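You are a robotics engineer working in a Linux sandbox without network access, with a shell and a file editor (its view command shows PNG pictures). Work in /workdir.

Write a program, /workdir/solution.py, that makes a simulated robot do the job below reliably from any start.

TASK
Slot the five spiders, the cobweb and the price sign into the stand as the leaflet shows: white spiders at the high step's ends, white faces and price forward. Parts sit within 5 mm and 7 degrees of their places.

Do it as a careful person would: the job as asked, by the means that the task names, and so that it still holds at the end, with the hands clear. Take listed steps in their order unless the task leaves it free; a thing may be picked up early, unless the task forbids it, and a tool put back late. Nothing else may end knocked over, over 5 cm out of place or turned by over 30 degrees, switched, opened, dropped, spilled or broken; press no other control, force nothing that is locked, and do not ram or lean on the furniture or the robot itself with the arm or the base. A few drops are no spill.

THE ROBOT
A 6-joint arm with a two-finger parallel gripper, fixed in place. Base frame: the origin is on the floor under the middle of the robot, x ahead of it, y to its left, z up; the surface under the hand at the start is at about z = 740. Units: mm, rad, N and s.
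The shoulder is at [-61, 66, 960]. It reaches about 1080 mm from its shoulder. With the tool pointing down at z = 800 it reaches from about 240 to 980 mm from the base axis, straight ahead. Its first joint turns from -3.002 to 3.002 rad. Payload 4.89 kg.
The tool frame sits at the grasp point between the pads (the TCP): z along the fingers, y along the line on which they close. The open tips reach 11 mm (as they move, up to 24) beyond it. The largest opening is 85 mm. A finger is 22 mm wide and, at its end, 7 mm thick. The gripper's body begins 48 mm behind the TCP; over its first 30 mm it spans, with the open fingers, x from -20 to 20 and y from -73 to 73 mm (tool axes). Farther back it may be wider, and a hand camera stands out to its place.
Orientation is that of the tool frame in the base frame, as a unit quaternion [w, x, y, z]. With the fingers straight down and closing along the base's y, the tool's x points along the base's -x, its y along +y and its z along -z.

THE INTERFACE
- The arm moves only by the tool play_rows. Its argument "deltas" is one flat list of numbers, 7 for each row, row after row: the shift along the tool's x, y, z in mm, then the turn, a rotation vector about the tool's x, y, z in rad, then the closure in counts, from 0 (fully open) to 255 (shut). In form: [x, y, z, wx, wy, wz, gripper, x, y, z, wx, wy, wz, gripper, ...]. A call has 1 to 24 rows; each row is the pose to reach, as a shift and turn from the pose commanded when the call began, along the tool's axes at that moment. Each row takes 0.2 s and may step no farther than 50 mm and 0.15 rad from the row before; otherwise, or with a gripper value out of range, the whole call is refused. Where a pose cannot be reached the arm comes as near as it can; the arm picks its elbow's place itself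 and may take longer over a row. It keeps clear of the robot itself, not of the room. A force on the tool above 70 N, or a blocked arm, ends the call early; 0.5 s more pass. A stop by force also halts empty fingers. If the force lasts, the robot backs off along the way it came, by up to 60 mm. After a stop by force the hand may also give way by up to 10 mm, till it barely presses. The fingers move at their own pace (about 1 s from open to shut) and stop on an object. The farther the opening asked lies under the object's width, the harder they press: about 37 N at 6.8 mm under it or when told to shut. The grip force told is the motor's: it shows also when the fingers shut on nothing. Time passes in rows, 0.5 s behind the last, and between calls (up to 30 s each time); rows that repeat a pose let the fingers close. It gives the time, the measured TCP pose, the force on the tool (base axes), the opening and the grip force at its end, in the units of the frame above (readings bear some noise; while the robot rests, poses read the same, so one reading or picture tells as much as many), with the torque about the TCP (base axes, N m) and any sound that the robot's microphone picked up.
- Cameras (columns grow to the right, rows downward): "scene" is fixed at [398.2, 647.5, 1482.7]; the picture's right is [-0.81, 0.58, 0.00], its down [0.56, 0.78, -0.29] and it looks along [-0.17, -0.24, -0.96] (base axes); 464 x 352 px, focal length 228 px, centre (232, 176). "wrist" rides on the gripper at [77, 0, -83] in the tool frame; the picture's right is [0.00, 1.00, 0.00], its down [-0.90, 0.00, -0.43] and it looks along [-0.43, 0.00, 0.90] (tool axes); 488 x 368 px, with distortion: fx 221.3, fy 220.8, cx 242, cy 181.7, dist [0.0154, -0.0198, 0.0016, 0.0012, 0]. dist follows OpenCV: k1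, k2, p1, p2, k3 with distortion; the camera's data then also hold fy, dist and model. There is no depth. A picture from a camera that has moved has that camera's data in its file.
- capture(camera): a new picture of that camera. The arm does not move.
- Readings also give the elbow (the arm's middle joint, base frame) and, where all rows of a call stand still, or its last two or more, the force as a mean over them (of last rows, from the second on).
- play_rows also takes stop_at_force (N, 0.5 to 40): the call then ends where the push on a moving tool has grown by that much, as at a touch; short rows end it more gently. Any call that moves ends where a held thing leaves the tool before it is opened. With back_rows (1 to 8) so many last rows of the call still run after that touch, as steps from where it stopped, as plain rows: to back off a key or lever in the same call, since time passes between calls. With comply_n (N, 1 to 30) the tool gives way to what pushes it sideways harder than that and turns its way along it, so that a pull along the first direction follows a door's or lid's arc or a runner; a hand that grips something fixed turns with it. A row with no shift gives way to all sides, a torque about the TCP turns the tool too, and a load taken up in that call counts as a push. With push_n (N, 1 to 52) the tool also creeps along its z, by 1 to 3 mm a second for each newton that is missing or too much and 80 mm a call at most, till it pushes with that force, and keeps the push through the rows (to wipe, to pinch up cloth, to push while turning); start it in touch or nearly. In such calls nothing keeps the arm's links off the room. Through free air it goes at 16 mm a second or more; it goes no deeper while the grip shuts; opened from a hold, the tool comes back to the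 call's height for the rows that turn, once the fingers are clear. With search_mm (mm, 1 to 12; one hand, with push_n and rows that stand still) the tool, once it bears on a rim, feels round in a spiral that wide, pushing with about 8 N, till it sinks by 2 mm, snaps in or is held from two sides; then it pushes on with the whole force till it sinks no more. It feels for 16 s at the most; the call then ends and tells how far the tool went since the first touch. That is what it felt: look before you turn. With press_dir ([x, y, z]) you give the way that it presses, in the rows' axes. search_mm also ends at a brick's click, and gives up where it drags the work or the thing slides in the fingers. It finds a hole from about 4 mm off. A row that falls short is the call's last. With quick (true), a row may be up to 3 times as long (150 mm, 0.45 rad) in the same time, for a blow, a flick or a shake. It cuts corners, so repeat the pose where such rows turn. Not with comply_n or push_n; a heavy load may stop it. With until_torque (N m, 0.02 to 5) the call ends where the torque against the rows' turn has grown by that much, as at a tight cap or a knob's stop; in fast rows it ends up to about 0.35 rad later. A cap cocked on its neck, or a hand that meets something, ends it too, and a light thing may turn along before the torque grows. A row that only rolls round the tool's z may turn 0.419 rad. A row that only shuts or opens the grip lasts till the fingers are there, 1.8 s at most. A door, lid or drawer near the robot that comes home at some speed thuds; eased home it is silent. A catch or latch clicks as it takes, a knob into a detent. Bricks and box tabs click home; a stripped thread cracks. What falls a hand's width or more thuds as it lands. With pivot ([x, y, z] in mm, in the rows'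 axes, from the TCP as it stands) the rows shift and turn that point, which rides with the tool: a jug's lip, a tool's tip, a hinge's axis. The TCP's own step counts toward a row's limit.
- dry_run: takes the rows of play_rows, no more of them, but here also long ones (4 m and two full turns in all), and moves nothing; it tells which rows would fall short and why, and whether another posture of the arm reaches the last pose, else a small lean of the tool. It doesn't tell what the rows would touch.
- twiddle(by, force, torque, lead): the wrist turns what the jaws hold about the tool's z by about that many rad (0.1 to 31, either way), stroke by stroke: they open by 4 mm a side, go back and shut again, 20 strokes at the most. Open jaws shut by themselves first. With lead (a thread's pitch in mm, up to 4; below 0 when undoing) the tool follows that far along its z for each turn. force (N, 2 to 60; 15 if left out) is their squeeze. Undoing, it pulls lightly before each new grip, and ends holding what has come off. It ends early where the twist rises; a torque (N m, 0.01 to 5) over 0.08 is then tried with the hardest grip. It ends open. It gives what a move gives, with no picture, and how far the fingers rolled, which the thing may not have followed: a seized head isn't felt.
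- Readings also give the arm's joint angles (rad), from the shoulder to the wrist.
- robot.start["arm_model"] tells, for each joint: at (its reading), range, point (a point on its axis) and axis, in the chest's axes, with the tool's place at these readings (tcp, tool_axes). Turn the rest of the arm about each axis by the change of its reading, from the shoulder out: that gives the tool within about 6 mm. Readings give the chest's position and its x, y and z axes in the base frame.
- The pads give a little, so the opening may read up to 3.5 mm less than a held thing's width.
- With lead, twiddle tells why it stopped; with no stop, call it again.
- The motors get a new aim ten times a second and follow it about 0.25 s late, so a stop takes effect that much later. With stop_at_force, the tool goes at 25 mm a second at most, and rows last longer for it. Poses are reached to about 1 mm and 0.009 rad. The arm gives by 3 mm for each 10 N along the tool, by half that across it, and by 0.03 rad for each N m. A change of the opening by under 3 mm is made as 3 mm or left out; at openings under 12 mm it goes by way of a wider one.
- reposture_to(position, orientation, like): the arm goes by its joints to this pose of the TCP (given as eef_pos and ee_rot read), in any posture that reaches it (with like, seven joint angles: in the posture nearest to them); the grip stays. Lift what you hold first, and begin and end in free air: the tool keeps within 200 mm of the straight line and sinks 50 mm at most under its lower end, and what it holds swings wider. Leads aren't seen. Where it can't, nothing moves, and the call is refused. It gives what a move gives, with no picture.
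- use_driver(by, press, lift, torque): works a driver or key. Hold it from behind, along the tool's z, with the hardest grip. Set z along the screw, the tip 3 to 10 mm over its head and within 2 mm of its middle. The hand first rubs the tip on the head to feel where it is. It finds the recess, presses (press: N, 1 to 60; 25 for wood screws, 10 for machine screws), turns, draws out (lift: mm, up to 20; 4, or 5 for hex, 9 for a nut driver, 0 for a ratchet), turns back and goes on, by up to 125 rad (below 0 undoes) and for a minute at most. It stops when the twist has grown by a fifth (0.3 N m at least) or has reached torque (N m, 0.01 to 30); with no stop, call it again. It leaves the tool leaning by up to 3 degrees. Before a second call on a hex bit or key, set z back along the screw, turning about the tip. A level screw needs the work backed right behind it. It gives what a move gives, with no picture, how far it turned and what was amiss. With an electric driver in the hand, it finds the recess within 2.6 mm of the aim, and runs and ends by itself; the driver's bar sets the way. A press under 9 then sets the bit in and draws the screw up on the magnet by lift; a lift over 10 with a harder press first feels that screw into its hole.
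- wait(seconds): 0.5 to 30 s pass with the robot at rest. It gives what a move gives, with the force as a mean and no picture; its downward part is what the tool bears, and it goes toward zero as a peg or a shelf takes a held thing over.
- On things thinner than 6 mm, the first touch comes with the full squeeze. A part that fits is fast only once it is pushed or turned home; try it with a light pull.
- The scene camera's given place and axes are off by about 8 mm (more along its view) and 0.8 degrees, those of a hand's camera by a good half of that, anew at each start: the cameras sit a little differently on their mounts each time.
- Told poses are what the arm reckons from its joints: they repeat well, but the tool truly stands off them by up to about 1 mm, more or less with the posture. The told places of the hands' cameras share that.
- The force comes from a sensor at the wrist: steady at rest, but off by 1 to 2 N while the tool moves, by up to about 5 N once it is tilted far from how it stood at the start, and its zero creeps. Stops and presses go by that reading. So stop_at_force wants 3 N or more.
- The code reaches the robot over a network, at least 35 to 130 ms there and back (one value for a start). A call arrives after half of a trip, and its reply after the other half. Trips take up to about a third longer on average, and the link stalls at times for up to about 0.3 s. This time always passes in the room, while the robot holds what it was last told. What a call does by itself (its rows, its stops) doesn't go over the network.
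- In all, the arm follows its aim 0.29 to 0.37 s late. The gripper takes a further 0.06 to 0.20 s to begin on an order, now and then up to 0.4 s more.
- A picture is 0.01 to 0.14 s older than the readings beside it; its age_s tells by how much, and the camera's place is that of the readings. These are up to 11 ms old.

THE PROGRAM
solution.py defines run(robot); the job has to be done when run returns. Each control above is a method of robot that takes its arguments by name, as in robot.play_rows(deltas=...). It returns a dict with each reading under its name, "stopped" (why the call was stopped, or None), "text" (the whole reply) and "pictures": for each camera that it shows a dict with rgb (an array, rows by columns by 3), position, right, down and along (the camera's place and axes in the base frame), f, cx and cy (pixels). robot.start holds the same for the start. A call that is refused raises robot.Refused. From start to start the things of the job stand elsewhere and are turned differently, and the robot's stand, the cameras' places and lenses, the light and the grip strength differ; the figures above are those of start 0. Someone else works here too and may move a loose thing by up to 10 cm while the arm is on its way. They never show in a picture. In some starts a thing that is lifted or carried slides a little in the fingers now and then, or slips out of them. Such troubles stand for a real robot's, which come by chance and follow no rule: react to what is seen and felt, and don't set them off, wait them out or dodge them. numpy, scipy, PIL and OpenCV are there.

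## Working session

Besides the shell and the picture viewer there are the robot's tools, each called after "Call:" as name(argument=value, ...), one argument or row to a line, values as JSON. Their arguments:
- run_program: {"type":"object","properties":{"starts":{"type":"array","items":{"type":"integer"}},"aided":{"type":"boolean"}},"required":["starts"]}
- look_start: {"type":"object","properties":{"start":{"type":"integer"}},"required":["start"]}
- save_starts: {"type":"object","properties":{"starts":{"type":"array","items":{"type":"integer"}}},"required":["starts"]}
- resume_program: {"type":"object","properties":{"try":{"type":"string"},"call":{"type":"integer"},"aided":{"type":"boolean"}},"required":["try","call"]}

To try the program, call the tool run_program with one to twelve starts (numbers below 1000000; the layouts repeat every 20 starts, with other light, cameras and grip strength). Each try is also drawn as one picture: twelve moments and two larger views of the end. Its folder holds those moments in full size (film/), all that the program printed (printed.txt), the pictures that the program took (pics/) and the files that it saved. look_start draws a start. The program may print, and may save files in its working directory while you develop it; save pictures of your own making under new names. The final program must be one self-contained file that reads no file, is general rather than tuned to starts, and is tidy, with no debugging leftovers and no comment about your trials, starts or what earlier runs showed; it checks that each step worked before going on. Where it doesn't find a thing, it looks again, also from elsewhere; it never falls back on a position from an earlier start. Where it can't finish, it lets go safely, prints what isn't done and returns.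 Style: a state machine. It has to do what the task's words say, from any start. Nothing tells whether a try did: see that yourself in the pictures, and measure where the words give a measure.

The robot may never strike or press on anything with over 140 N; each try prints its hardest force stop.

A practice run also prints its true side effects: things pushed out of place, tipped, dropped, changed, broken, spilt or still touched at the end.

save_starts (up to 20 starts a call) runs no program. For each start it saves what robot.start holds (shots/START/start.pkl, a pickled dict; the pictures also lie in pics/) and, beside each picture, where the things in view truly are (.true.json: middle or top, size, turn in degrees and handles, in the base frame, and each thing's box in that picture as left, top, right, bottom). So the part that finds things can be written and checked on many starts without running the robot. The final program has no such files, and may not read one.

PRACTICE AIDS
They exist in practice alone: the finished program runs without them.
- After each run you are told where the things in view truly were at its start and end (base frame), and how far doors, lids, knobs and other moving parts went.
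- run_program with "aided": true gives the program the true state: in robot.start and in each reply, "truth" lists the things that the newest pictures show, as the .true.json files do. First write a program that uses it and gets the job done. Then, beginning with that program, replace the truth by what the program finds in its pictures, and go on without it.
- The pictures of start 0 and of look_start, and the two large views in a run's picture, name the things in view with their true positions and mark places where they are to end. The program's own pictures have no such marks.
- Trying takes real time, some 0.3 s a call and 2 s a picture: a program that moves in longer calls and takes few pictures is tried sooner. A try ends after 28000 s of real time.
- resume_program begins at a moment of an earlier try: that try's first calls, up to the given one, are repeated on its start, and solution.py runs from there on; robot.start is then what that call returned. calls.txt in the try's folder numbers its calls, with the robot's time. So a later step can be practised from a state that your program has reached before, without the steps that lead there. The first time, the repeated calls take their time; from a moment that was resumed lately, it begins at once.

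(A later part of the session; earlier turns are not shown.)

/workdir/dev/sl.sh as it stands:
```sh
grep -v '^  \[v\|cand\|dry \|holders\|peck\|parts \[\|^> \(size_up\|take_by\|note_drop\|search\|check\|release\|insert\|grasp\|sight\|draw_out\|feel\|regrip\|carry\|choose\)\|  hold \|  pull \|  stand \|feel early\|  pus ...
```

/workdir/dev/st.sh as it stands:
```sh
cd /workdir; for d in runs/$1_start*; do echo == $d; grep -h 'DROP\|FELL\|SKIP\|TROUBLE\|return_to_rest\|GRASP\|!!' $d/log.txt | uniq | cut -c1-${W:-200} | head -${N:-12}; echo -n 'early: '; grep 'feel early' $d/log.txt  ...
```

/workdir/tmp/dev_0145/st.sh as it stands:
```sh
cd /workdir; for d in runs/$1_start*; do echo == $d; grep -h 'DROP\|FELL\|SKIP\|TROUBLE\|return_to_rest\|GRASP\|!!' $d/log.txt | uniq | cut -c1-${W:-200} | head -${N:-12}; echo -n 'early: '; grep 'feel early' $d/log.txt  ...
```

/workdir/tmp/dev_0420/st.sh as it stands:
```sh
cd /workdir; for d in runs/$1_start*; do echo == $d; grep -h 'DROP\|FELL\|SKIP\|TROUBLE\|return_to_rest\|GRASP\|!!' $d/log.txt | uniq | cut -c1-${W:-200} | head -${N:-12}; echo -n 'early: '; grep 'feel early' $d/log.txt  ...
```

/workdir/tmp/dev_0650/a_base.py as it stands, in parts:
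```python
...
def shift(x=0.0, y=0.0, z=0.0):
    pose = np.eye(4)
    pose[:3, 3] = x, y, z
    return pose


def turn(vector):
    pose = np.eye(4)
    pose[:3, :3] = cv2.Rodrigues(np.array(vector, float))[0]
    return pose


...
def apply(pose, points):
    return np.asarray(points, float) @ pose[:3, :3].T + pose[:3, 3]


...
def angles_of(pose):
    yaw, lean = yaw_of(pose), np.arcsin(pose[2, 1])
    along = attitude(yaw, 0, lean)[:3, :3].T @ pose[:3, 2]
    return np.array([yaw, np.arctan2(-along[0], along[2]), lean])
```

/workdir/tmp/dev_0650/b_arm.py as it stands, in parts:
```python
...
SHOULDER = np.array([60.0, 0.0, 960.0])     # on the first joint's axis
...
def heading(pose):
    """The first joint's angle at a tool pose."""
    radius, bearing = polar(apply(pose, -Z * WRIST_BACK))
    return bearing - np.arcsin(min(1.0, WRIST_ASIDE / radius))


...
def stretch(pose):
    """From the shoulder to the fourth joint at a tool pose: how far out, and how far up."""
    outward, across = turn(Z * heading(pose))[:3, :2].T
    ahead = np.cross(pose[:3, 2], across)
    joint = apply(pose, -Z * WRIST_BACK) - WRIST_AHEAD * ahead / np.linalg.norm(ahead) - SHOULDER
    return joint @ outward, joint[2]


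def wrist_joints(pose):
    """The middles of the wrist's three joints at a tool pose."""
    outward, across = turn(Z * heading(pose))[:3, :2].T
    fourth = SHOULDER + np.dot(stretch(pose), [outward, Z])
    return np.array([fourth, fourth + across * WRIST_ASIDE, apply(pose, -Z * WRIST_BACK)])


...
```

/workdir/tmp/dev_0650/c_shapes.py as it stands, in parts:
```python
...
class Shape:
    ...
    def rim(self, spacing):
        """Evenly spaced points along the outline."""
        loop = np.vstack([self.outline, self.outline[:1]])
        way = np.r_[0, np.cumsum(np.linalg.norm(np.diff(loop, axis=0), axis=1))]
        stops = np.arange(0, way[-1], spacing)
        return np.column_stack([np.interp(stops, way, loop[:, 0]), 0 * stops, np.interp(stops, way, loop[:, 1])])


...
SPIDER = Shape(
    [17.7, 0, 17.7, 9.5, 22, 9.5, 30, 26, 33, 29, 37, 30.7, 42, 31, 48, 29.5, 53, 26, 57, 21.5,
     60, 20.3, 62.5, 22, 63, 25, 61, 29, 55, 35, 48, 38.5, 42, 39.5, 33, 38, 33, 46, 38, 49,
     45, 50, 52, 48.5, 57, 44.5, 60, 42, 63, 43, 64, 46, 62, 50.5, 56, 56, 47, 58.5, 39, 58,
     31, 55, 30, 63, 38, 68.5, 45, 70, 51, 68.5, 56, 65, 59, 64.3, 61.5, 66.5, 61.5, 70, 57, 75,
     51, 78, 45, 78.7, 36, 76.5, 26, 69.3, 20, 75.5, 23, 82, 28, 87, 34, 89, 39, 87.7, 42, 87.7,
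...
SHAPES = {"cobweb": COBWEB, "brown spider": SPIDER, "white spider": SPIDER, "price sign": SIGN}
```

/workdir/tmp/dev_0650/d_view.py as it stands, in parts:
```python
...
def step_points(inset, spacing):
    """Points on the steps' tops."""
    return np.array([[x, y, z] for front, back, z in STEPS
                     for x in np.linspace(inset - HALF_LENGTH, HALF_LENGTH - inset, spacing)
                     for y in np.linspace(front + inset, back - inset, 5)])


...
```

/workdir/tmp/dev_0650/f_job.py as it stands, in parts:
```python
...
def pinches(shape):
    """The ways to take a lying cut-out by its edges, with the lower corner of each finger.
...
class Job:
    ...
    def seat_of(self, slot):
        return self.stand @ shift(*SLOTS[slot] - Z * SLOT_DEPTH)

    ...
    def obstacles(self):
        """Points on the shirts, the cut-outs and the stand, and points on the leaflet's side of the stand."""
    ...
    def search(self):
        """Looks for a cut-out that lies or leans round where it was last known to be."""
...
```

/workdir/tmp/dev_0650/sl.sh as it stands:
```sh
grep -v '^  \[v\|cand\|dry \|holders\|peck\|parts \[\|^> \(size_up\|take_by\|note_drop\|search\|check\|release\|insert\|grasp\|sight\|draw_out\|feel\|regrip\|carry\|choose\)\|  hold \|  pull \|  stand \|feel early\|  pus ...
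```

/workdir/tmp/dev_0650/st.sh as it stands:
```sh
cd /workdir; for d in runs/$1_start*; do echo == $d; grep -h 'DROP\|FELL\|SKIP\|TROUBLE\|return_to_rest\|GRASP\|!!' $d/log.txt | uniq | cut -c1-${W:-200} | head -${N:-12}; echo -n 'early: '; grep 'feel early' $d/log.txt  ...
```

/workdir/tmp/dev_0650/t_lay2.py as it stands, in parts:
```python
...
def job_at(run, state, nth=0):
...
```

Call:
run_program(
  starts=[1012,1013,1014,1015,1016,1017,1018,1019,1020,1021,1022,1023],
)

```text
start 1012: the program ran to its end; ended at 564 s after 322 calls; force stops 0; side effects: none; picture: runs/050_start1012/film.png
truly, at the start (base frame, mm): stepped display stand middle [387.0, 426.0, 772.0], turned -172.0 degrees; brown display spider middle [151.0, 647.0, 803.0], turned -57.0 degrees; brown display spider middle [553.0, 150.0, 803.0], turned -74.0 degrees; brown display spider middle [668.0, 183.0, 803.0], turned -74.0 degrees; white display spider middle [201.0, 680.0, 803.0], turned -57.0 degrees; white display spider middle [611.0, 166.0, 803.0], turned -74.0 degrees; cobweb cutout middle [249.0, 711.0, 836.0], turned -57.0 degrees; price sign middle [495.0, 133.0, 782.0], turned -74.0 degrees; spider and cobweb board middle [176.0, 663.0, 751.0], turned -57.0 degrees; dust cap middle [88.0, 810.0, 760.0], turned -45.0 degrees
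truly, at the end (base frame, mm): stepped display stand middle [387.0, 426.0, 772.0], turned -172.0 degrees; brown display spider middle [485.0, 482.0, 799.0], turned -172.0 degrees; brown display spider middle [389.0, 412.0, 844.0], turned -172.0 degrees; brown display spider middle [277.0, 452.0, 799.0], turned -172.0 degrees; white display spider middle [252.0, 393.0, 844.0], turned -172.0 degrees; white display spider middle [525.0, 431.0, 844.0], turned -172.0 degrees; cobweb cutout middle [395.0, 372.0, 877.0], turned -172.0 degrees; price sign middle [381.0, 467.0, 778.0], turned -172.0 degrees; spider leaflet middle [603.0, 719.0, 873.0], turned -38.0 degrees; spider and cobweb board middle [175.0, 663.0, 751.0], turned -57.0 degrees
All seven cut-outs are in their slots.

start 1013: the program ran to its end; ended at 564 s after 335 calls; force stops 0; side effects: none; picture: runs/050_start1013/film.png
truly, at the start (base frame, mm): stepped display stand middle [324.0, 506.0, 772.0], turned -40.0 degrees; brown display spider middle [60.0, 690.0, 803.0], turned -36.0 degrees; brown display spider middle [558.0, 220.0, 803.0], turned -52.0 degrees; brown display spider middle [653.0, 293.0, 803.0], turned -52.0 degrees; white display spider middle [96.0, 739.0, 803.0], turned -36.0 degrees; white display spider middle [605.0, 256.0, 803.0], turned -52.0 degrees; cobweb cutout middle [130.0, 785.0, 836.0], turned -36.0 degrees; price sign middle [510.0, 183.0, 782.0], turned -52.0 degrees
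truly, at the end (base frame, mm): stepped display stand middle [324.0, 506.0, 772.0], turned -40.0 degrees; brown display spider middle [333.0, 517.0, 844.0], turned -40.0 degrees; brown display spider middle [216.0, 542.0, 799.0], turned -40.0 degrees; brown display spider middle [377.0, 406.0, 799.0], turned -40.0 degrees; white display spider middle [227.0, 606.0, 844.0], turned -40.0 degrees; white display spider middle [438.0, 427.0, 844.0], turned -40.0 degrees; cobweb cutout middle [359.0, 547.0, 877.0], turned -40.0 degrees; price sign middle [297.0, 473.0, 778.0], turned -40.0 degrees; spider and cobweb board middle [78.0, 715.0, 751.0], turned -36.0 degrees; spider leaflet middle [561.0, 702.0, 873.0], turned -36.0 degrees; spider and price board middle [581.0, 237.0, 751.0], turned -52.0 degrees
All seven cut-outs are in their slots.

start 1014: the program ran to its end; ended at 539 s after 341 calls; force stops 0; side effects: none; picture: runs/050_start1014/film.png
truly, at the start (base frame, mm): stepped display stand middle [378.0, 347.0, 772.0], turned 53.0 degrees; brown display spider middle [107.0, 618.0, 803.0], turned -55.0 degrees; brown display spider middle [518.0, 168.0, 803.0], turned -70.0 degrees; brown display spider middle [631.0, 208.0, 803.0], turned -70.0 degrees; white display spider middle [156.0, 653.0, 803.0], turned -55.0 degrees; white display spider middle [574.0, 188.0, 803.0], turned -70.0 degrees; cobweb cutout middle [203.0, 686.0, 836.0], turned -55.0 degrees; price sign middle [461.0, 148.0, 782.0], turned -70.0 degrees; spider and cobweb board middle [132.0, 636.0, 751.0], turned -55.0 degrees; spider leaflet middle [581.0, 683.0, 873.0], turned -41.0 degrees
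truly, at the end (base frame, mm): stepped display stand middle [378.0, 347.0, 772.0], turned 53.0 degrees; brown display spider middle [474.0, 406.0, 799.0], turned 54.0 degrees; brown display spider middle [366.0, 355.0, 844.0], turned 53.0 degrees; brown display spider middle [349.0, 238.0, 799.0], turned 53.0 degrees; white display spider middle [449.0, 466.0, 844.0], turned 53.0 degrees; white display spider middle [285.0, 244.0, 844.0], turned 53.0 degrees; cobweb cutout middle [334.0, 379.0, 877.0], turned 54.0 degrees; price sign middle [412.0, 322.0, 778.0], turned 53.0 degrees; spider and price board middle [546.0, 178.0, 751.0], turned -70.0 degrees; orange t-shirt middle [784.0, 345.0, 772.0], its own corners (two of the hem, then the upper outer ends) [[731.0, 285.0, 741.0], [776.0, 343.0, 741.0], [888.0, 310.0, 741.0], [691.0, 360.0, 741.0]], the middle of its top edge [859.0, 388.0, 745.0], 21% lying open; spider leaflet middle [583.0, 686.0, 873.0], turned -41.0 degrees
All seven cut-outs are in their slots.

start 1015: the program ran to its end; ended at 1298 s after 714 calls; force stops 0; side effects: none; picture: runs/050_start1015/film.png
truly, at the start (base frame, mm): stepped display stand middle [385.0, 470.0, 772.0], turned 12.0 degrees; brown display spider middle [161.0, 645.0, 803.0], turned -46.0 degrees; brown display spider middle [635.0, 225.0, 803.0], turned -43.0 degrees; brown display spider middle [717.0, 313.0, 803.0], turned -43.0 degrees; white display spider middle [204.0, 687.0, 803.0], turned -46.0 degrees; white display spider middle [676.0, 269.0, 803.0], turned -43.0 degrees; cobweb cutout middle [245.0, 727.0, 836.0], turned -46.0 degrees; price sign middle [594.0, 182.0, 782.0], turned -43.0 degrees; spider and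 cobweb board middle [182.0, 666.0, 751.0], turned -46.0 degrees
truly, at the end (base frame, mm): stepped display stand middle [385.0, 470.0, 772.0], turned 12.0 degrees; brown display spider middle [161.0, 645.0, 803.0], turned -46.0 degrees; brown display spider middle [383.0, 484.0, 844.0], turned 12.0 degrees; brown display spider middle [718.0, 314.0, 803.0], turned -43.0 degrees; white display spider middle [398.0, 740.0, 741.0], turned -46.0 degrees; cobweb cutout middle [374.0, 526.0, 877.0], turned 12.0 degrees; price sign middle [595.0, 183.0, 782.0], turned -43.0 degrees; spider leaflet middle [586.0, 756.0, 873.0], turned -46.0 degrees; spider and cobweb board middle [182.0, 666.0, 751.0], turned -46.0 degrees; air nozzle middle [216.0, 937.0, 775.0], turned -45.0 degrees; focus lens middle [170.0, 891.0, 763.0], turned -45.0 degrees; dust cap middle [124.0, 845.0, 760.0], turned -45.0 degrees; lens parts board middle [145.0, 916.0, 751.0], turned -45.0 degrees; spacer ring middle [74.0, 894.0, 764.0], turned -45.0 degrees
carry: it slipped out of the fingers
stand_up: it slipped out of the fingers
pinch: it slipped out of the fingers
stand_up: it slipped out of the fingers
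stand_up: it slipped out of the fingers
pinch: stopped in row 14: the arm was blocked (forearm on something outside); the commanded pose is now the measured one
pinch: stopped in row 17: the arm was blocked (forearm on something outside); the commanded pose is now the measured one
pinch: stopped in row 18: the arm was blocked (forearm on something outside); the commanded pose is now the measured one
pinch: stopped in row 18: the arm was blocked (forearm on something outside); the commanded pose is now the measured one
Not done: no white spider is in slot 4.
Not done: no brown spider is in slot 5.
Not done: no brown spider is in slot 6.
Not done: no price sign is in slot 7.

start 1016: the program ran to its end; ended at 534 s after 348 calls; force stops 0; side effects: none; picture: runs/050_start1016/film.png
truly, at the start (base frame, mm): stepped display stand middle [313.0, 383.0, 772.0], turned -36.0 degrees; brown display spider middle [52.0, 608.0, 803.0], turned -48.0 degrees; brown display spider middle [513.0, 141.0, 803.0], turned -48.0 degrees; brown display spider middle [602.0, 220.0, 803.0], turned -48.0 degrees; white display spider middle [97.0, 648.0, 803.0], turned -48.0 degrees; white display spider middle [557.0, 180.0, 803.0], turned -48.0 degrees; cobweb cutout middle [140.0, 687.0, 836.0], turned -48.0 degrees; price sign middle [468.0, 101.0, 782.0], turned -48.0 degrees; spider and price board middle [535.0, 160.0, 751.0], turned -48.0 degrees; orange t-shirt middle [749.0, 309.0, 772.0], its own corners (two of the hem, then the upper outer ends) [[696.0, 250.0, 741.0], [741.0, 307.0, 741.0], [853.0, 275.0, 741.0], [656.0, 325.0, 741.0]], the middle of its top edge [824.0, 353.0, 745.0], 21% lying open; folded orange t-shirt middle [717.0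, -39.0, 771.0], turned -44.0 degrees; folded orange t-shirt middle [722.0, -29.0, 750.0], turned -46.0 degrees; spider leaflet middle [486.0, 591.0, 873.0], turned -53.0 degrees
truly, at the end (base frame, mm): stepped display stand middle [313.0, 383.0, 772.0], turned -36.0 degrees; brown display spider middle [203.0, 412.0, 799.0], turned -37.0 degrees; brown display spider middle [321.0, 395.0, 844.0], turned -37.0 degrees; brown display spider middle [372.0, 287.0, 799.0], turned -36.0 degrees; white display spider middle [210.0, 476.0, 844.0], turned -36.0 degrees; white display spider middle [432.0, 313.0, 844.0], turned -36.0 degrees; cobweb cutout middle [345.0, 427.0, 877.0], turned -36.0 degrees; price sign middle [288.0, 349.0, 778.0], turned -36.0 degrees; spider and price board middle [535.0, 160.0, 751.0], turned -48.0 degrees; spider leaflet middle [486.0, 591.0, 873.0], turned -53.0 degrees; spider and cobweb board middle [75.0, 629.0, 751.0], turned -48.0 degrees
All seven cut-outs are in their slots.

start 1017: the program ran to its end; ended at 552 s after 328 calls; force stops 0; side effects: none; picture: runs/050_start1017/film.png
truly, at the start (base frame, mm): stepped display stand middle [358.0, 520.0, 772.0], turned -48.0 degrees; brown display spider middle [78.0, 704.0, 803.0], turned -31.0 degrees; brown display spider middle [539.0, 240.0, 803.0], turned -47.0 degrees; brown display spider middle [627.0, 323.0, 803.0], turned -47.0 degrees; white display spider middle [108.0, 756.0, 803.0], turned -31.0 degrees; white display spider middle [583.0, 281.0, 803.0], turned -47.0 degrees; cobweb cutout middle [138.0, 805.0, 836.0], turned -31.0 degrees; price sign middle [496.0, 199.0, 782.0], turned -47.0 degrees; spider and price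 board middle [561.0, 261.0, 751.0], turned -47.0 degrees; orange t-shirt middle [784.0, 415.0, 772.0], its own corners (two of the hem, then the upper outer ends) [[731.0, 356.0, 741.0], [776.0, 413.0, 741.0], [888.0, 381.0, 741.0], [691.0, 431.0, 741.0]], the middle of its top edge [859.0, 459.0, 745.0], 21% lying open
truly, at the end (base frame, mm): stepped display stand middle [358.0, 520.0, 772.0], turned -48.0 degrees; brown display spider middle [370.0, 531.0, 844.0], turned -48.0 degrees; brown display spider middle [398.0, 414.0, 799.0], turned -47.0 degrees; brown display spider middle [257.0, 569.0, 799.0], turned -48.0 degrees; white display spider middle [276.0, 632.0, 844.0], turned -48.0 degrees; white display spider middle [461.0, 427.0, 844.0], turned -48.0 degrees; cobweb cutout middle [399.0, 556.0, 877.0], turned -48.0 degrees; price sign middle [327.0, 492.0, 778.0], turned -47.0 degrees; spider and price board middle [562.0, 262.0, 751.0], turned -47.0 degrees; spider and cobweb board middle [94.0, 731.0, 751.0], turned -31.0 degrees; spider leaflet middle [479.0, 788.0, 873.0], turned -32.0 degrees
All seven cut-outs are in their slots.

start 1018: the program ran to its end; ended at 533 s after 338 calls; force stops 0; side effects: none; picture: runs/050_start1018/film.png
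truly, at the start (base frame, mm): stepped display stand middle [380.0, 492.0, 772.0], turned 68.0 degrees; brown display spider middle [128.0, 691.0, 803.0], turned -71.0 degrees; brown display spider middle [558.0, 253.0, 803.0], turned -53.0 degrees; brown display spider middle [654.0, 325.0, 803.0], turned -53.0 degrees; white display spider middle [185.0, 710.0, 803.0], turned -71.0 degrees; white display spider middle [606.0, 289.0, 803.0], turned -53.0 degrees; cobweb cutout middle [240.0, 729.0, 836.0], turned -71.0 degrees; price sign middle [510.0, 217.0, 782.0], turned -53.0 degrees; spider and cobweb board middle [157.0, 701.0, 751.0], turned -71.0 degrees
truly, at the end (base frame, mm): stepped display stand middle [380.0, 492.0, 772.0], turned 68.0 degrees; brown display spider middle [367.0, 497.0, 844.0], turned 68.0 degrees; brown display spider middle [459.0, 573.0, 799.0], turned 68.0 degrees; brown display spider middle [379.0, 379.0, 799.0], turned 68.0 degrees; white display spider middle [315.0, 370.0, 844.0], turned 68.0 degrees; white display spider middle [420.0, 625.0, 844.0], turned 68.0 degrees; cobweb cutout middle [330.0, 512.0, 877.0], turned 68.0 degrees; price sign middle [419.0, 475.0, 778.0], turned 68.0 degrees; spider and price board middle [583.0, 272.0, 751.0], turned -53.0 degrees; spider leaflet middle [645.0, 725.0, 873.0], turned -43.0 degrees; orange t-shirt middle [855.0, 415.0, 772.0], its own corners (two of the hem, then the upper outer ends) [[802.0, 356.0, 741.0], [847.0, 413.0, 741.0], [959.0, 381.0, 741.0], [762.0, 431.0, 741.0]], the middle of its top edge [930.0, 459.0, 745.0], 21% lying open
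All seven cut-outs are in their slots.

start 1019: the program ran to its end; ended at 581 s after 356 calls; force stops 0; side effects: none; picture: runs/050_start1019/film.png
truly, at the start (base frame, mm): stepped display stand middle [351.0, 427.0, 772.0], turned -7.0 degrees; brown display spider middle [118.0, 643.0, 803.0], turned -51.0 degrees; brown display spider middle [574.0, 174.0, 803.0], turned -47.0 degrees; brown display spider middle [662.0, 256.0, 803.0], turned -47.0 degrees; white display spider middle [164.0, 681.0, 803.0], turned -51.0 degrees; white display spider middle [618.0, 215.0, 803.0], turned -47.0 degrees; cobweb cutout middle [209.0, 717.0, 836.0], turned -51.0 degrees; price sign middle [530.0, 133.0, 782.0], turned -47.0 degrees; spider and price board middle [596.0, 195.0, 751.0], turned -47.0 degrees; folded orange t-shirt middle [788.0, 32.0, 771.0], turned -44.0 degrees; folded orange t-shirt middle [792.0, 42.0, 750.0], turned -46.0 degrees; orange t-shirt middle [819.0, 380.0, 772.0], its own corners (two of the hem, then the upper outer ends) [[767.0, 321.0, 741.0], [812.0, 378.0, 741.0], [924.0, 345.0, 741.0], [726.0, 396.0, 741.0]], the middle of its top edge [894.0, 423.0, 745.0], 21% lying open
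truly, at the end (base frame, mm): stepped display stand middle [351.0, 427.0, 772.0], turned -7.0 degrees; brown display spider middle [241.0, 399.0, 799.0], turned -7.0 degrees; brown display spider middle [352.0, 443.0, 844.0], turned -7.0 degrees; brown display spider middle [449.0, 372.0, 799.0], turned -7.0 degrees; white display spider middle [216.0, 458.0, 844.0], turned -8.0 degrees; white display spider middle [489.0, 424.0, 844.0], turned -7.0 degrees; cobweb cutout middle [357.0, 478.0, 877.0], turned -7.0 degrees; price sign middle [346.0, 385.0, 778.0], turned -7.0 degrees; spider and price board middle [595.0, 194.0, 751.0], turned -48.0 degrees
All seven cut-outs are in their slots.

start 1020: the program ran to its end; ended at 618 s after 365 calls; force stops 0; side effects: none; picture: runs/050_start1020/film.png
truly, at the start (base frame, mm): stepped display stand middle [332.0, 474.0, 772.0], turned 124.0 degrees; brown display spider middle [18.0, 661.0, 803.0], turned -40.0 degrees; brown display spider middle [517.0, 192.0, 803.0], turned -54.0 degrees; brown display spider middle [614.0, 262.0, 803.0], turned -54.0 degrees; white display spider middle [56.0, 707.0, 803.0], turned -40.0 degrees; white display spider middle [565.0, 227.0, 803.0], turned -54.0 degrees; cobweb cutout middle [93.0, 751.0, 836.0], turned -40.0 degrees; price sign middle [468.0, 157.0, 782.0], turned -54.0 degrees; spider and price board middle [541.0, 209.0, 751.0], turned -54.0 degrees
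truly, at the end (base frame, mm): stepped display stand middle [332.0, 474.0, 772.0], turned 124.0 degrees; brown display spider middle [319.0, 466.0, 844.0], turned 124.0 degrees; brown display spider middle [426.0, 410.0, 799.0], turned 124.0 degrees; brown display spider middle [309.0, 585.0, 799.0], turned 124.0 degrees; white display spider middle [244.0, 581.0, 844.0], turned 124.0 degrees; white display spider middle [398.0, 352.0, 844.0], turned 124.0 degrees; cobweb cutout middle [285.0, 443.0, 877.0], turned 124.0 degrees; price sign middle [368.0, 498.0, 778.0], turned 124.0 degrees; spider leaflet middle [526.0, 704.0, 873.0], turned -66.0 degrees; orange t-shirt middle [749.0, 380.0, 772.0], its own corners (two of the hem, then the upper outer ends) [[696.0, 321.0, 741.0], [741.0, 378.0, 741.0], [853.0, 345.0, 741.0], [656.0, 396.0, 741.0]], the middle of its top edge [824.0, 423.0, 745.0], 21% lying open; spider and price board middle [542.0, 210.0, 751.0], turned -54.0 degrees
All seven cut-outs are in their slots.

start 1021: the program ran to its end; ended at 569 s after 326 calls; force stops 0; side effects: none; picture: runs/050_start1021/film.png
truly, at the start (base frame, mm): stepped display stand middle [389.0, 326.0, 772.0], turned 128.0 degrees; brown display spider middle [120.0, 530.0, 803.0], turned -44.0 degrees; brown display spider middle [599.0, 53.0, 803.0], turned -60.0 degrees; brown display spider middle [702.0, 114.0, 803.0], turned -60.0 degrees; white display spider middle [161.0, 573.0, 803.0], turned -44.0 degrees; white display spider middle [651.0, 84.0, 803.0], turned -60.0 degrees; cobweb cutout middle [202.0, 614.0, 836.0], turned -44.0 degrees; price sign middle [547.0, 23.0, 782.0], turned -60.0 degrees; spider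 leaflet middle [588.0, 496.0, 873.0], turned -52.0 degrees; spider and cobweb board middle [141.0, 551.0, 751.0], turned -44.0 degrees
truly, at the end (base frame, mm): stepped display stand middle [389.0, 326.0, 772.0], turned 128.0 degrees; brown display spider middle [378.0, 317.0, 844.0], turned 128.0 degrees; brown display spider middle [488.0, 269.0, 799.0], turned 128.0 degrees; brown display spider middle [358.0, 434.0, 799.0], turned 128.0 degrees; white display spider middle [293.0, 425.0, 844.0], turned 128.0 degrees; white display spider middle [463.0, 209.0, 844.0], turned 128.0 degrees; cobweb cutout middle [349.0, 294.0, 877.0], turned 128.0 degrees; price sign middle [423.0, 351.0, 778.0], turned 128.0 degrees; spider leaflet middle [588.0, 496.0, 873.0], turned -52.0 degrees; spider and price board middle [624.0, 68.0, 751.0], turned -59.0 degrees; orange t-shirt middle [819.0, 239.0, 772.0], its own corners (two of the hem, then the upper outer ends) [[767.0, 179.0, 741.0], [812.0, 236.0, 741.0], [924.0, 204.0, 741.0], [726.0, 254.0, 741.0]], the middle of its top edge [894.0, 282.0, 745.0], 21% lying open; spider and cobweb board middle [141.0, 551.0, 751.0], turned -44.0 degrees
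All seven cut-outs are in their slots.

start 1022: the program ran to its end; ended at 592 s after 359 calls; force stops 0; side effects: none; picture: runs/050_start1022/film.png
truly, at the start (base frame, mm): stepped display stand middle [395.0, 618.0, 772.0], turned -34.0 degrees; brown display spider middle [116.0, 786.0, 803.0], turned -42.0 degrees; brown display spider middle [605.0, 314.0, 803.0], turned -45.0 degrees; brown display spider middle [690.0, 399.0, 803.0], turned -45.0 degrees; white display spider middle [156.0, 831.0, 803.0], turned -42.0 degrees; white display spider middle [647.0, 357.0, 803.0], turned -45.0 degrees; cobweb cutout middle [194.0, 874.0, 836.0], turned -42.0 degrees; price sign middle [563.0, 272.0, 782.0], turned -45.0 degrees; spider and price board middle [626.0, 336.0, 751.0], turned -45.0 degrees
truly, at the end (base frame, mm): stepped display stand middle [395.0, 618.0, 772.0], turned -34.0 degrees; brown display spider middle [403.0, 630.0, 844.0], turned -34.0 degrees; brown display spider middle [458.0, 524.0, 799.0], turned -34.0 degrees; brown display spider middle [285.0, 642.0, 799.0], turned -34.0 degrees; white display spider middle [288.0, 707.0, 844.0], turned -34.0 degrees; white display spider middle [517.0, 552.0, 844.0], turned -34.0 degrees; cobweb cutout middle [425.0, 662.0, 877.0], turned -34.0 degrees; price sign middle [372.0, 583.0, 778.0], turned -34.0 degrees; spider and cobweb board middle [135.0, 808.0, 751.0], turned -42.0 degrees; spider and price board middle [626.0, 335.0, 751.0], turned -45.0 degrees; spider leaflet middle [578.0, 843.0, 873.0], turned -31.0 degrees
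All seven cut-outs are in their slots.

start 1023: the program ran to its end; ended at 511 s after 317 calls; force stops 0; side effects: none; picture: runs/050_start1023/film.png
truly, at the start (base frame, mm): stepped display stand middle [335.0, 406.0, 772.0], turned 42.0 degrees; brown display spider middle [22.0, 604.0, 803.0], turned -41.0 degrees; brown display spider middle [526.0, 149.0, 803.0], turned -42.0 degrees; brown display spider middle [606.0, 239.0, 803.0], turned -42.0 degrees; white display spider middle [61.0, 649.0, 803.0], turned -41.0 degrees; white display spider middle [566.0, 194.0, 803.0], turned -42.0 degrees; cobweb cutout middle [99.0, 693.0, 836.0], turned -41.0 degrees; price sign middle [486.0, 105.0, 782.0], turned -42.0 degrees; spider and price board middle [546.0, 172.0, 751.0], turned -42.0 degrees; folded orange t-shirt middle [753.0, -3.0, 771.0], turned -44.0 degrees; folded orange t-shirt middle [757.0, 7.0, 750.0], turned -46.0 degrees; orange t-shirt middle [784.0, 345.0, 772.0], its own corners (two of the hem, then the upper outer ends) [[731.0, 285.0, 741.0], [776.0, 343.0, 741.0], [888.0, 310.0, 741.0], [691.0, 360.0, 741.0]], the middle of its top edge [859.0, 388.0, 745.0], 21% lying open
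truly, at the end (base frame, mm): stepped display stand middle [335.0, 406.0, 772.0], turned 42.0 degrees; brown display spider middle [441.0, 445.0, 799.0], turned 42.0 degrees; brown display spider middle [284.0, 305.0, 799.0], turned 42.0 degrees; brown display spider middle [325.0, 417.0, 844.0], turned 42.0 degrees; white display spider middle [429.0, 509.0, 844.0], turned 42.0 degrees; white display spider middle [222.0, 325.0, 844.0], turned 42.0 degrees; cobweb cutout middle [299.0, 446.0, 877.0], turned 42.0 degrees; price sign middle [363.0, 375.0, 778.0], turned 42.0 degrees; spider and price board middle [544.0, 170.0, 751.0], turned -42.0 degrees; orange t-shirt middle [784.0, 345.0, 772.0], its own corners (two of the hem, then the upper outer ends) [[731.0, 285.0, 741.0], [776.0, 343.0, 741.0], [888.0, 310.0, 741.0], [691.0, 360.0, 741.0]], the middle of its top edge [859.0, 388.0, 745.0], 21% lying open; spider leaflet middle [610.0, 688.0, 873.0], turned -52.0 degrees
All seven cut-outs are in their slots.
```

```bash
cd /workdir; N=6 W=150 sh dev/st.sh 050 | grep -v '^$' | cut -c1-170; sh dev/sl.sh 050_start1015 | sed -n '8,75p' | cut -c1-200
```

```text
== runs/050_start1012
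early: 0 -0 0 -0 0 0 -0 -0 0 0 0 0 
 pull: -0.3 -0.3 -1.4 -0.5 -1.4 -0.6 -0.3 picks 7 pecks 7 placed 7 checks 7 noroute 0
== runs/050_start1013
early: 0 0 0 -0 0 0 -0 0 0 -0 7 0 0 
 pull: -1.2 -0.7 -0.6 -0.8 -0.4 -0.8 -0.7 picks 7 pecks 8 placed 7 checks 7 noroute 0
== runs/050_start1014
early: 0 0 0 -0 0 0 -0 -0 0 -0 0 0 -0 0 -0 
 pull: -0.6 -0.8 -0.6 -0.4 -0.9 -0.8 -1.3 picks 7 pecks 9 placed 7 checks 7 noroute 0
== runs/050_start1015
DROP white spider carry 320.1 moved [-10.98  13.08 146.  ]
  FELL 0.95 (array([698.22, 292.18, 798.14]), array([49.76, 40.24])) [] from [666.85 282.32 790.27]
DROP white spider stand_up 418.1 moved [-157.42  230.48   64.57]
  FELL 0.83 (array([528.  , 598.9 , 776.28]), array([ 47.21, 137.21])) [] from [520.31 498.45 790.27]
  FELL 0.97 (array([418.68, 315.14, 741.84]), array([ 0.4 , 90.01])) [] from [417.59 317.67 741.77]
DROP white spider pinch 618.7 moved [-249.47   -1.78  -12.67]
early: 6 0 0 -0 0 0 
 pull: -1.5 -0.6 -1.0 -0.6 picks 4 pecks 7 placed 3 checks 3 noroute 14
== runs/050_start1016
> return_to_rest 1 t 168.3 call 100
early: 1 -0 -0 9 0 -0 0 6 0 0 39 0 -0 0 -0 5 -0 0 
 pull: -0.5 -1.1 -0.8 -0.5 -1.6 -1.2 -0.8 picks 7 pecks 7 placed 7 checks 7 noroute 0
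== runs/050_start1017
early: -0 0 0 -0 -0 0 -0 -0 0 -0 -0 0 
 pull: 0.0 -0.5 0.0 -1.2 0.0 0.0 -0.8 picks 7 pecks 8 placed 7 checks 7 noroute 0
== runs/050_start1018
early: -0 5 -0 -0 -0 10 -0 4 0 0 0 11 0 0 0 -0 
 pull: -0.5 -0.7 -0.3 -0.1 -0.6 -0.7 -0.2 picks 7 pecks 7 placed 7 checks 7 noroute 0
== runs/050_start1019
early: 0 5 -0 2 -0 -0 0 7 -0 40 0 0 0 5 0 -0 3 0 -0 
 pull: -0.4 -0.9 -1.0 0.0 -0.8 -1.4 -1.5 picks 7 pecks 7 placed 7 checks 7 noroute 0
== runs/050_start1020
early: -0 -0 -0 -0 -0 0 -0 -0 0 0 0 0 0 -0 -0 0 0 0 
 pull: -1.1 -0.5 -1.3 -1.2 -1.1 -0.6 -0.9 picks 7 pecks 7 placed 7 checks 7 noroute 0
== runs/050_start1021
early: 0 0 0 -0 0 -0 0 -0 0 -0 0 0 -0 
 pull: -1.0 0.8 0.2 -0.6 -0.6 -1.1 -1.4 picks 7 pecks 7 placed 7 checks 7 noroute 0
== runs/050_start1022
early: 0 3 0 -0 0 6 0 0 0 0 3 0 -0 -0 -0 
 pull: -0.2 -1.3 -1.3 -0.9 0.1 -0.8 -0.1 picks 7 pecks 10 placed 7 checks 7 noroute 0
== runs/050_start1023
early: -0 -0 0 0 -0 0 -0 0 -0 -0 -0 0 -0 
 pull: -1.4 -1.3 -0.9 -1.0 -0.8 -1.1 -0.9 picks 7 pecks 7 placed 7 checks 7 noroute 0
 seated 1 0.9 [ 0.23 0. 1.1 -0.12 -0.01 -0. ] True 
 chose white spider [204.51 686.51] [-137.6 1.7 64. ] [ 0. 0. 24.] [180. -0. 0.] roll [-1.17 -2.44 -2.44]
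 seated 2 0.85 [ 0.16 0. 2.06 0.42 -0.08 0. ] True 
 chose white spider [676.76 268.59] [137.6 1.7 64. ] [ 0. 0. 24.] [-0. -0. 0.] roll [0.96 0.44 0.44]
DROP white spider carry 320.1 moved [-10.98 13.08 146. ]
 FELL 0.95 (([698.22, 292.18, 798.14]), ([49.76, 40.24])) []
 close 0.94 [-0.39 -0.29 0.36 -0.1 0.08 0.06] tilt [49.66 40.34] middle [698.05 292.45 798.55]
> pinch 3 t 384.5 call 212
 rooms [ 28. 19. 35. 11. 18. 36. -35. 0. -24.]
 down [-0.28 1.14 0.01 0.24 -0.1 0.46] [90. 45. 0.] [-0.4 -0.2 -0.1]
 pinched 66.9 26.6 [ 0.1 0.3 -0.5]
> stand_up 3 t 404.3 call 224
 in hand True 0.65 [ 0.28 -0. 0.07 0. -0.42 -0. ] 66.9
DROP white spider stand_up 418.1 moved [-157.42 230.48 64.57]
 FELL 0.83 (([528. , 598.9 , 776.28]), ([ 47.21, 137.21])) []
 close 0.88 [ 0.3 -0.2 -0.34 -0.07 -0.13 0.35] tilt [ 47.29 137.28] middle [528.21 598.82 776.62]
> pinch 3 t 475.5 call 258
 rooms [-131. -153. -107. -169. -85. -85. 6. 2. 11.]
 lays [-16, -16, -16, -16]
 down [-0.41 0.94 0.5 -0.08 0.08 0.08] [ -90. -135. 0.] [0.1 0.3 0.2]
 pinched 67.2 26.5 [-0.1 0.3 0.3]
> lay_down 3 t 510.6 call 286
 lays [-16, -16, -16, -16]
 propped [ 0.58 0.06 -0.64 -0.23 0.13 0.11] [ 0.2 -0.8 0. ] 
 FELL 0.97 (([418.68, 315.14, 741.84]), ([ 0.4 , 90.01])) []
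 close 0.93 [ 0.23 0.55 0.45 0.22 -0.02 -0.02] tilt [ 0.44 89.79] middle [418.8 315.62 741.48]
> pinch 3 t 601.1 call 336
 rooms [ 0. 0. 0. 0. 22. 1. 12. 22. 15.]
 down [ 0.15 -1.15 0.16 -0.23 -0.27 0.07] [90. 60. 0.] [-0.7 -0.7 4.8]
 pinched 17.6 5.9 [ 1. -0.1 23. ]
DROP white spider pinch 618.7 moved [-249.47 -1.78 -12.67]
 FELL 0.97 (([411.78, 311.97, 741.43]), ([ 0.34, 89.82])) []
 close 0.93 [ 0.08 -0.11 0.24 -0.03 0.02 0.24] tilt [ 0.55 89.86] middle [411.84 312.22 741.52]
> pinch 3 t 673.6 call 372
 rooms [ 0. 0. 0. 0. 22. 1. 12. 22. 15.]
 down [ 0.05 -0.52 0.67 0.29 -0.06 -0.21] [-90. -60. 0.] [0.7 0. 2.7]
 pinched 66.9 27.0 [0.1 1.1 5. ]
> stand_up 3 t 703.7 call 389
 in hand True 0.78 [-0.43 0. -0.59 -0. 1.44 0. ] 66.9
DROP white spider stand_up 740.0 moved [-159.22 242.64 55.04]
 FELL 0.93 (([458.28, 639.94, 740.47]), ([ 0.32, 89.86])) []
 close 0.98 [-0.06 0. -0.08 0.07 0.04 0.16] tilt [ 0.25 89.79] middle [458.25 640.01 740.53]
> pinch 3 t 796.9 call 440
 rooms [0. 0. 0. 0. 4. 0. 2. 2. 2.]
 down [-0.24 -1.17 0.13 -0.05 0.14 0.02] [90. 60. 0.] [-0.4 -1.2 1. ]
 pinched 66.9 26.6 [-0.5 -0.7 0. ]
> stand_up 3 t 822.7 call 453
DROP white spider stand_up 833.5 moved [-200.23 287.17 246.15]
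 FELL 0.93 (([398.91, 739.28, 739.42]), ([ 0.19, 90.17])) []
 no route []
 no route []
 close 0.98 [ 0.23 -0.93 -0.36 -0.54 0. 0.23] tilt [ 0.73 90.72] middle [399.01 739.7 739.88]
> pinch 3 t 869.0 call 475
 rooms [ 1. -1. 2. -3. 2. 3. -22. -22. -90.]
 !! clock: 875.7 | eef_pos: [406.7, 749.9, 871.4] | ee_rot: [0.259, -0.359, 0.891, 0.104] | wrist_force: [0.3, 0.0, -0.9] | torque: [-0.01, 0.02, 0.02
TROUBLE pinch stopped in row 14: the arm was blocked (forearm on something outside); the commanded pose is now the measured one
> back_off 3 t 875.7 call 480
> survey 3 t 877.7 call 482
 no route []
 no route []
 FELL 0.98 (([398.99, 739.45, 739.44]), ([ 0.32, 90.28])) []
 no route []
 no route []
 close 0.98 [-0.02 -0.8 -0.22 -0.39 0.11 0.33] tilt [ 0.69 90.67] middle [399.1 739.65 739.91]
> pinch 3 t 1001.8 call 552
 rooms [ 1. -1. 2. -3. 2. 3. -22. -22. -90.]
 !! clock: 1015.2 | eef_pos: [404.9, 743.9, 899.4] | ee_rot: [-0.129, 0.873, 0.351, 0.313] | wrist_force: [-0.3, 0.3, -1.1] | torque: [0.0, -0.05, -0.
TROUBLE pinch stopped in row 17: the arm was blocked (forearm on something outside); the commanded pose is now the measured one
```

View /workdir/runs/050_start1015/film.png

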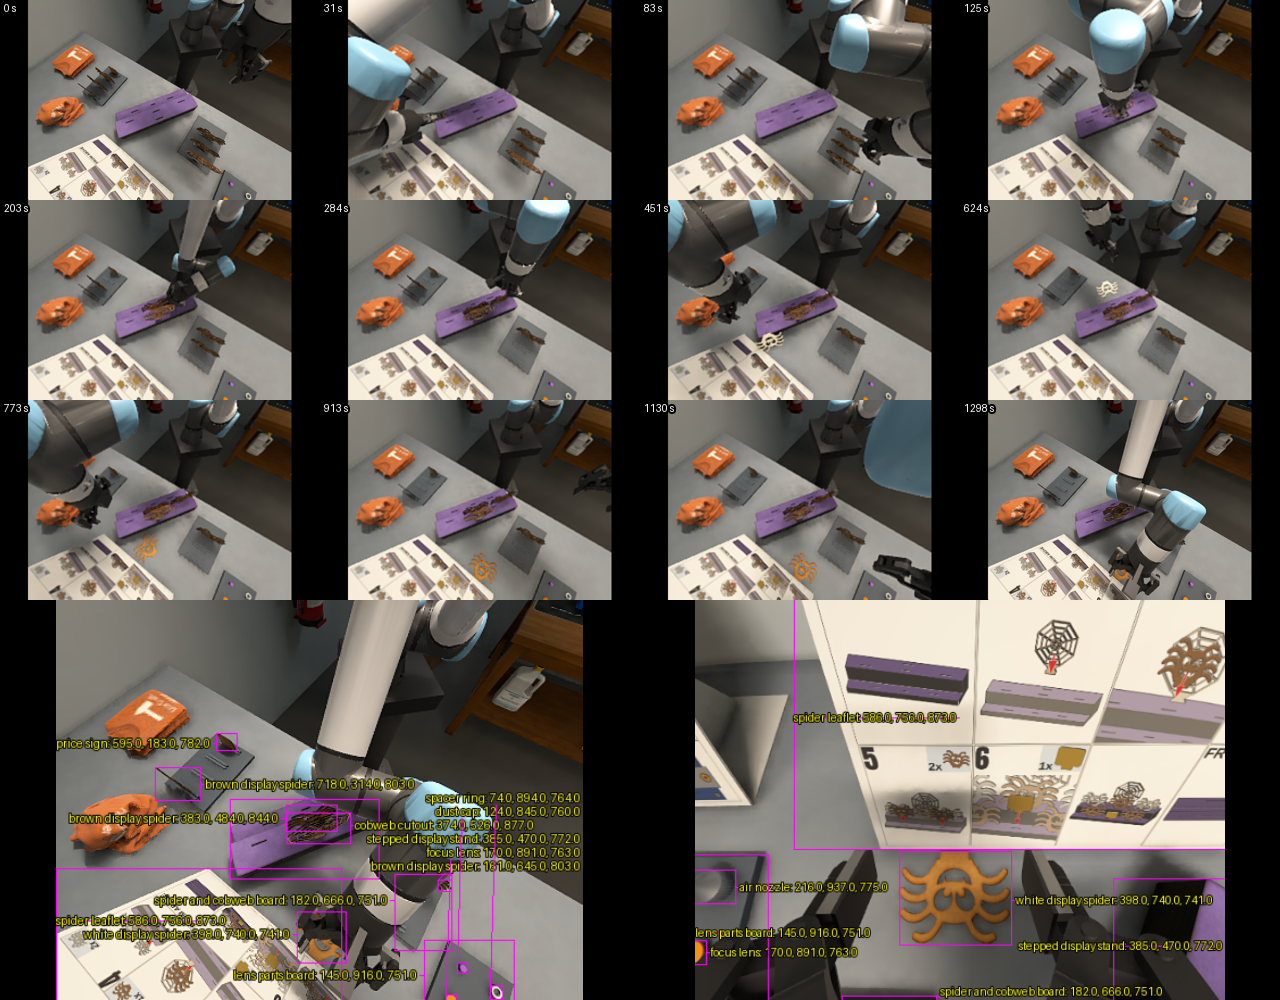

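```bash
cd /workdir/dev; grep -h '!!' ../runs/0[345]*/log.txt | grep -c blocked; grep '!!' ../runs/0[345]*/log.txt | grep blocked | sed 's/:  !!.*the arm was blocked/ /' | cut -c1-100 | uniq -c; cat > t_fore.py <<'E'
__name__='x'; exec(open('t_lay2.py').read())
import re
def arm_points(pose):
    outward, across = turn(Z * heading(pose))[:3, :2].T
    out, up = stretch(pose); span=np.hypot(out,up)
    rise = np.arctan2(up,out)+np.arccos(np.clip((425**2+span**2-392**2)/(2*425*span),-1,1))
    elbow = SHOULDER + 425*(outward*np.cos(rise)+Z*np.sin(rise))
    w=wrist_joints(pose)
    return elbow, np.linspace(w[0],elbow,12), w
j=job_at('050_start1015','pinch',-1)
known=j.obstacles()[0]
for l in open('../runs/050_start1015/log.txt'):
    if '!!' in l:
        p=eval(re.search(r'eef_pos: (\[.*?\])',l).group(1)); w,x,y,z=eval(re.search(r'ee_rot: (\[.*?\])',l).group(1))
        P=shift(*p)@turn(Rotation.from_quat([x,y,z,w]).as_rotvec())
        e,f,w=arm_points(P)
        print(e, re.search(r'elbow: (\[.*?\])',l).group(1), np.linalg.norm(f[:,None]-known,axis=2).min(1)[:6].round(), np.linalg.norm(w[:,None]-known,axis=2).min(1).round(), w[0], np.degrees(angles_of(P)))
for g in pinches(SPIDER):
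    e,f,w=arm_points(j.fallen@g); print(np.linalg.norm(f[:,None]-known,axis=2).min(1)[:6].round(), np.linalg.norm(w[:,None]-known,axis=2).min(1).round())
E
python t_fore.py
```

```text
9
      2 ../runs/037_start40/log.txt ; the commanded pose is now the measured one
      2 ../runs/039_start80/log.txt  (forearm on something outside); the commanded pose is now the measured 
      1 ../runs/040_start102/log.txt  (forearm on something outside); the commanded pose is now the measured
      4 ../runs/050_start1015/log.txt  (forearm on something outside); the commanded pose is now the measure
[ 217.75  253.36 1262.57] [211.9, 257.0, 1262.0] [ 65.  90. 118. 150. 183. 216.] [ 65. 125. 189.] [ 381.87  516.98 1023.33] [43.88 32.4  -0.04]
[ 209.89  243.3  1274.59] [204.1, 247.1, 1273.9] [ 67.  97. 129. 162. 196. 230.] [ 67. 126. 184.] [ 367.72  499.5  1023.37] [-136.08  -39.58   -0.32]
[ 218.17  251.34 1264.03] [212.0, 255.1, 1264.1] [ 65.  91. 120. 152. 185. 218.] [ 65. 122. 186.] [ 382.99  513.25 1023.4 ] [-136.    -32.6    -0.75]
[ 203.35  237.47 1282.  ] [197.1, 241.2, 1282.0] [ 69. 102. 136. 170. 205. 240.] [ 69. 129. 183.] [ 354.22  487.39 1020.39] [-135.83  -47.37   -0.4 ]
[ 15.   3.  34.  70.  97. 126.] [ 15.  63. 116.]
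[ 10.   6.  23.  44.  71. 104.] [10. 46. 85.]
[ 25.  29.  50.  73. 103. 135.] [ 25.  86. 133.]
[17.  7. 19. 32. 48. 78.] [17. 43. 64.]
[ 43.  30.  46.  74. 107. 142.] [ 43.  88. 147.]
[ 43.  30.  46.  74. 107. 142.] [ 43.  88. 147.]
[203. 170. 137. 107.  80.  58.] [203. 237. 300.]
[203. 170. 137. 107.  80.  58.] [203. 237. 300.]
[247. 219. 179. 139. 102.  71.] [247. 287. 316.]
```

```bash
cd /workdir/dev; cat >> t_fore.py <<'E'
print()
for run,st in (('050_start1015',-1),('039_start80',-1),('040_start102',-1)):
  try: j=job_at(run,'back_off',0)
  except Exception as e: print(run,e); continue
  known=np.vstack([apply(j.seat_of(s), SHAPES[k].rim(3)) for s,k in j.placed.items()]+[apply(p.pose,p.shape.rim(3)) for p in j.loose]+[apply(j.stand,step_points(0,25))])
  for l in open('../runs/%s/log.txt'%run):
    if '!!' in l and 'forearm' in l:
        p=eval(re.search(r'eef_pos: (\[.*?\])',l).group(1)); w,x,y,z=eval(re.search(r'ee_rot: (\[.*?\])',l).group(1))
        P=shift(*p)@turn(Rotation.from_quat([x,y,z,w]).as_rotvec())
        e,f,w=arm_points(P); R=turn(Z*heading(P))[:3,:3]
        d=(known-w[0])@R; i=np.linalg.norm(d,axis=1).argmin(); r=np.hypot(d[:,0],d[:,2]); k=np.where(np.abs(d[:,1])<60,r,1e3).argmin()
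        print(run,d[i],d[k], np.linalg.norm(f[:,None]-known,axis=2).min(1)[:4].round())
E
python t_fore.py | sed -n '15,40p'; grep -n "cramped" f_job.py
```

```text
050_start1015 [  5.31   3.53 -63.86] [ -0.89  10.06 -63.86] [ 64.  90. 117. 148.]
050_start1015 [ 15.29  13.73 -63.9 ] [  5.02  24.66 -63.9 ] [ 67.  96. 127. 160.]
050_start1015 [  7.85   6.48 -63.93] [ -0.45  15.15 -63.93] [ 65.  91. 119. 150.]
050_start1015 [ 22.59  19.31 -60.92] [ 22.59  19.31 -60.92] [ 68. 100. 134. 168.]
039_start80 [  -6.4     1.01 -122.28] [  -6.4     1.01 -122.28] [122. 150. 181. 207.]
039_start80 [-47.21  81.93 -65.77] [-53.39  59.43 -89.11] [115. 124. 142. 165.]
040_start102 [195.06 -11.51  -5.15] [195.06 -11.51  -5.15] [195. 201. 211. 227.]
303:            cramped = max(0, *(330 - polar(apply(tool, -Z * WRIST_BACK))[0] for tool in tools))
307:                    + 10 * max(0, np.abs(rolls).max() - 2.7) + cramped / 30 + crowded / 10 + camera_out
623:    def cramped(self, tool):
658:                cost = 25 * self.cramped(foot @ grip) - min(room, 20) - 20 * done - 10 * (rail is None)
689:                    options.append((25 * (self.cramped(pose @ grip) + self.cramped(pose @ take)) - least, pose, take))
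740:        ways = [(self.tried.count(number), self.cramped(pose @ grips[number]), second, -min(room, 8), number)
```

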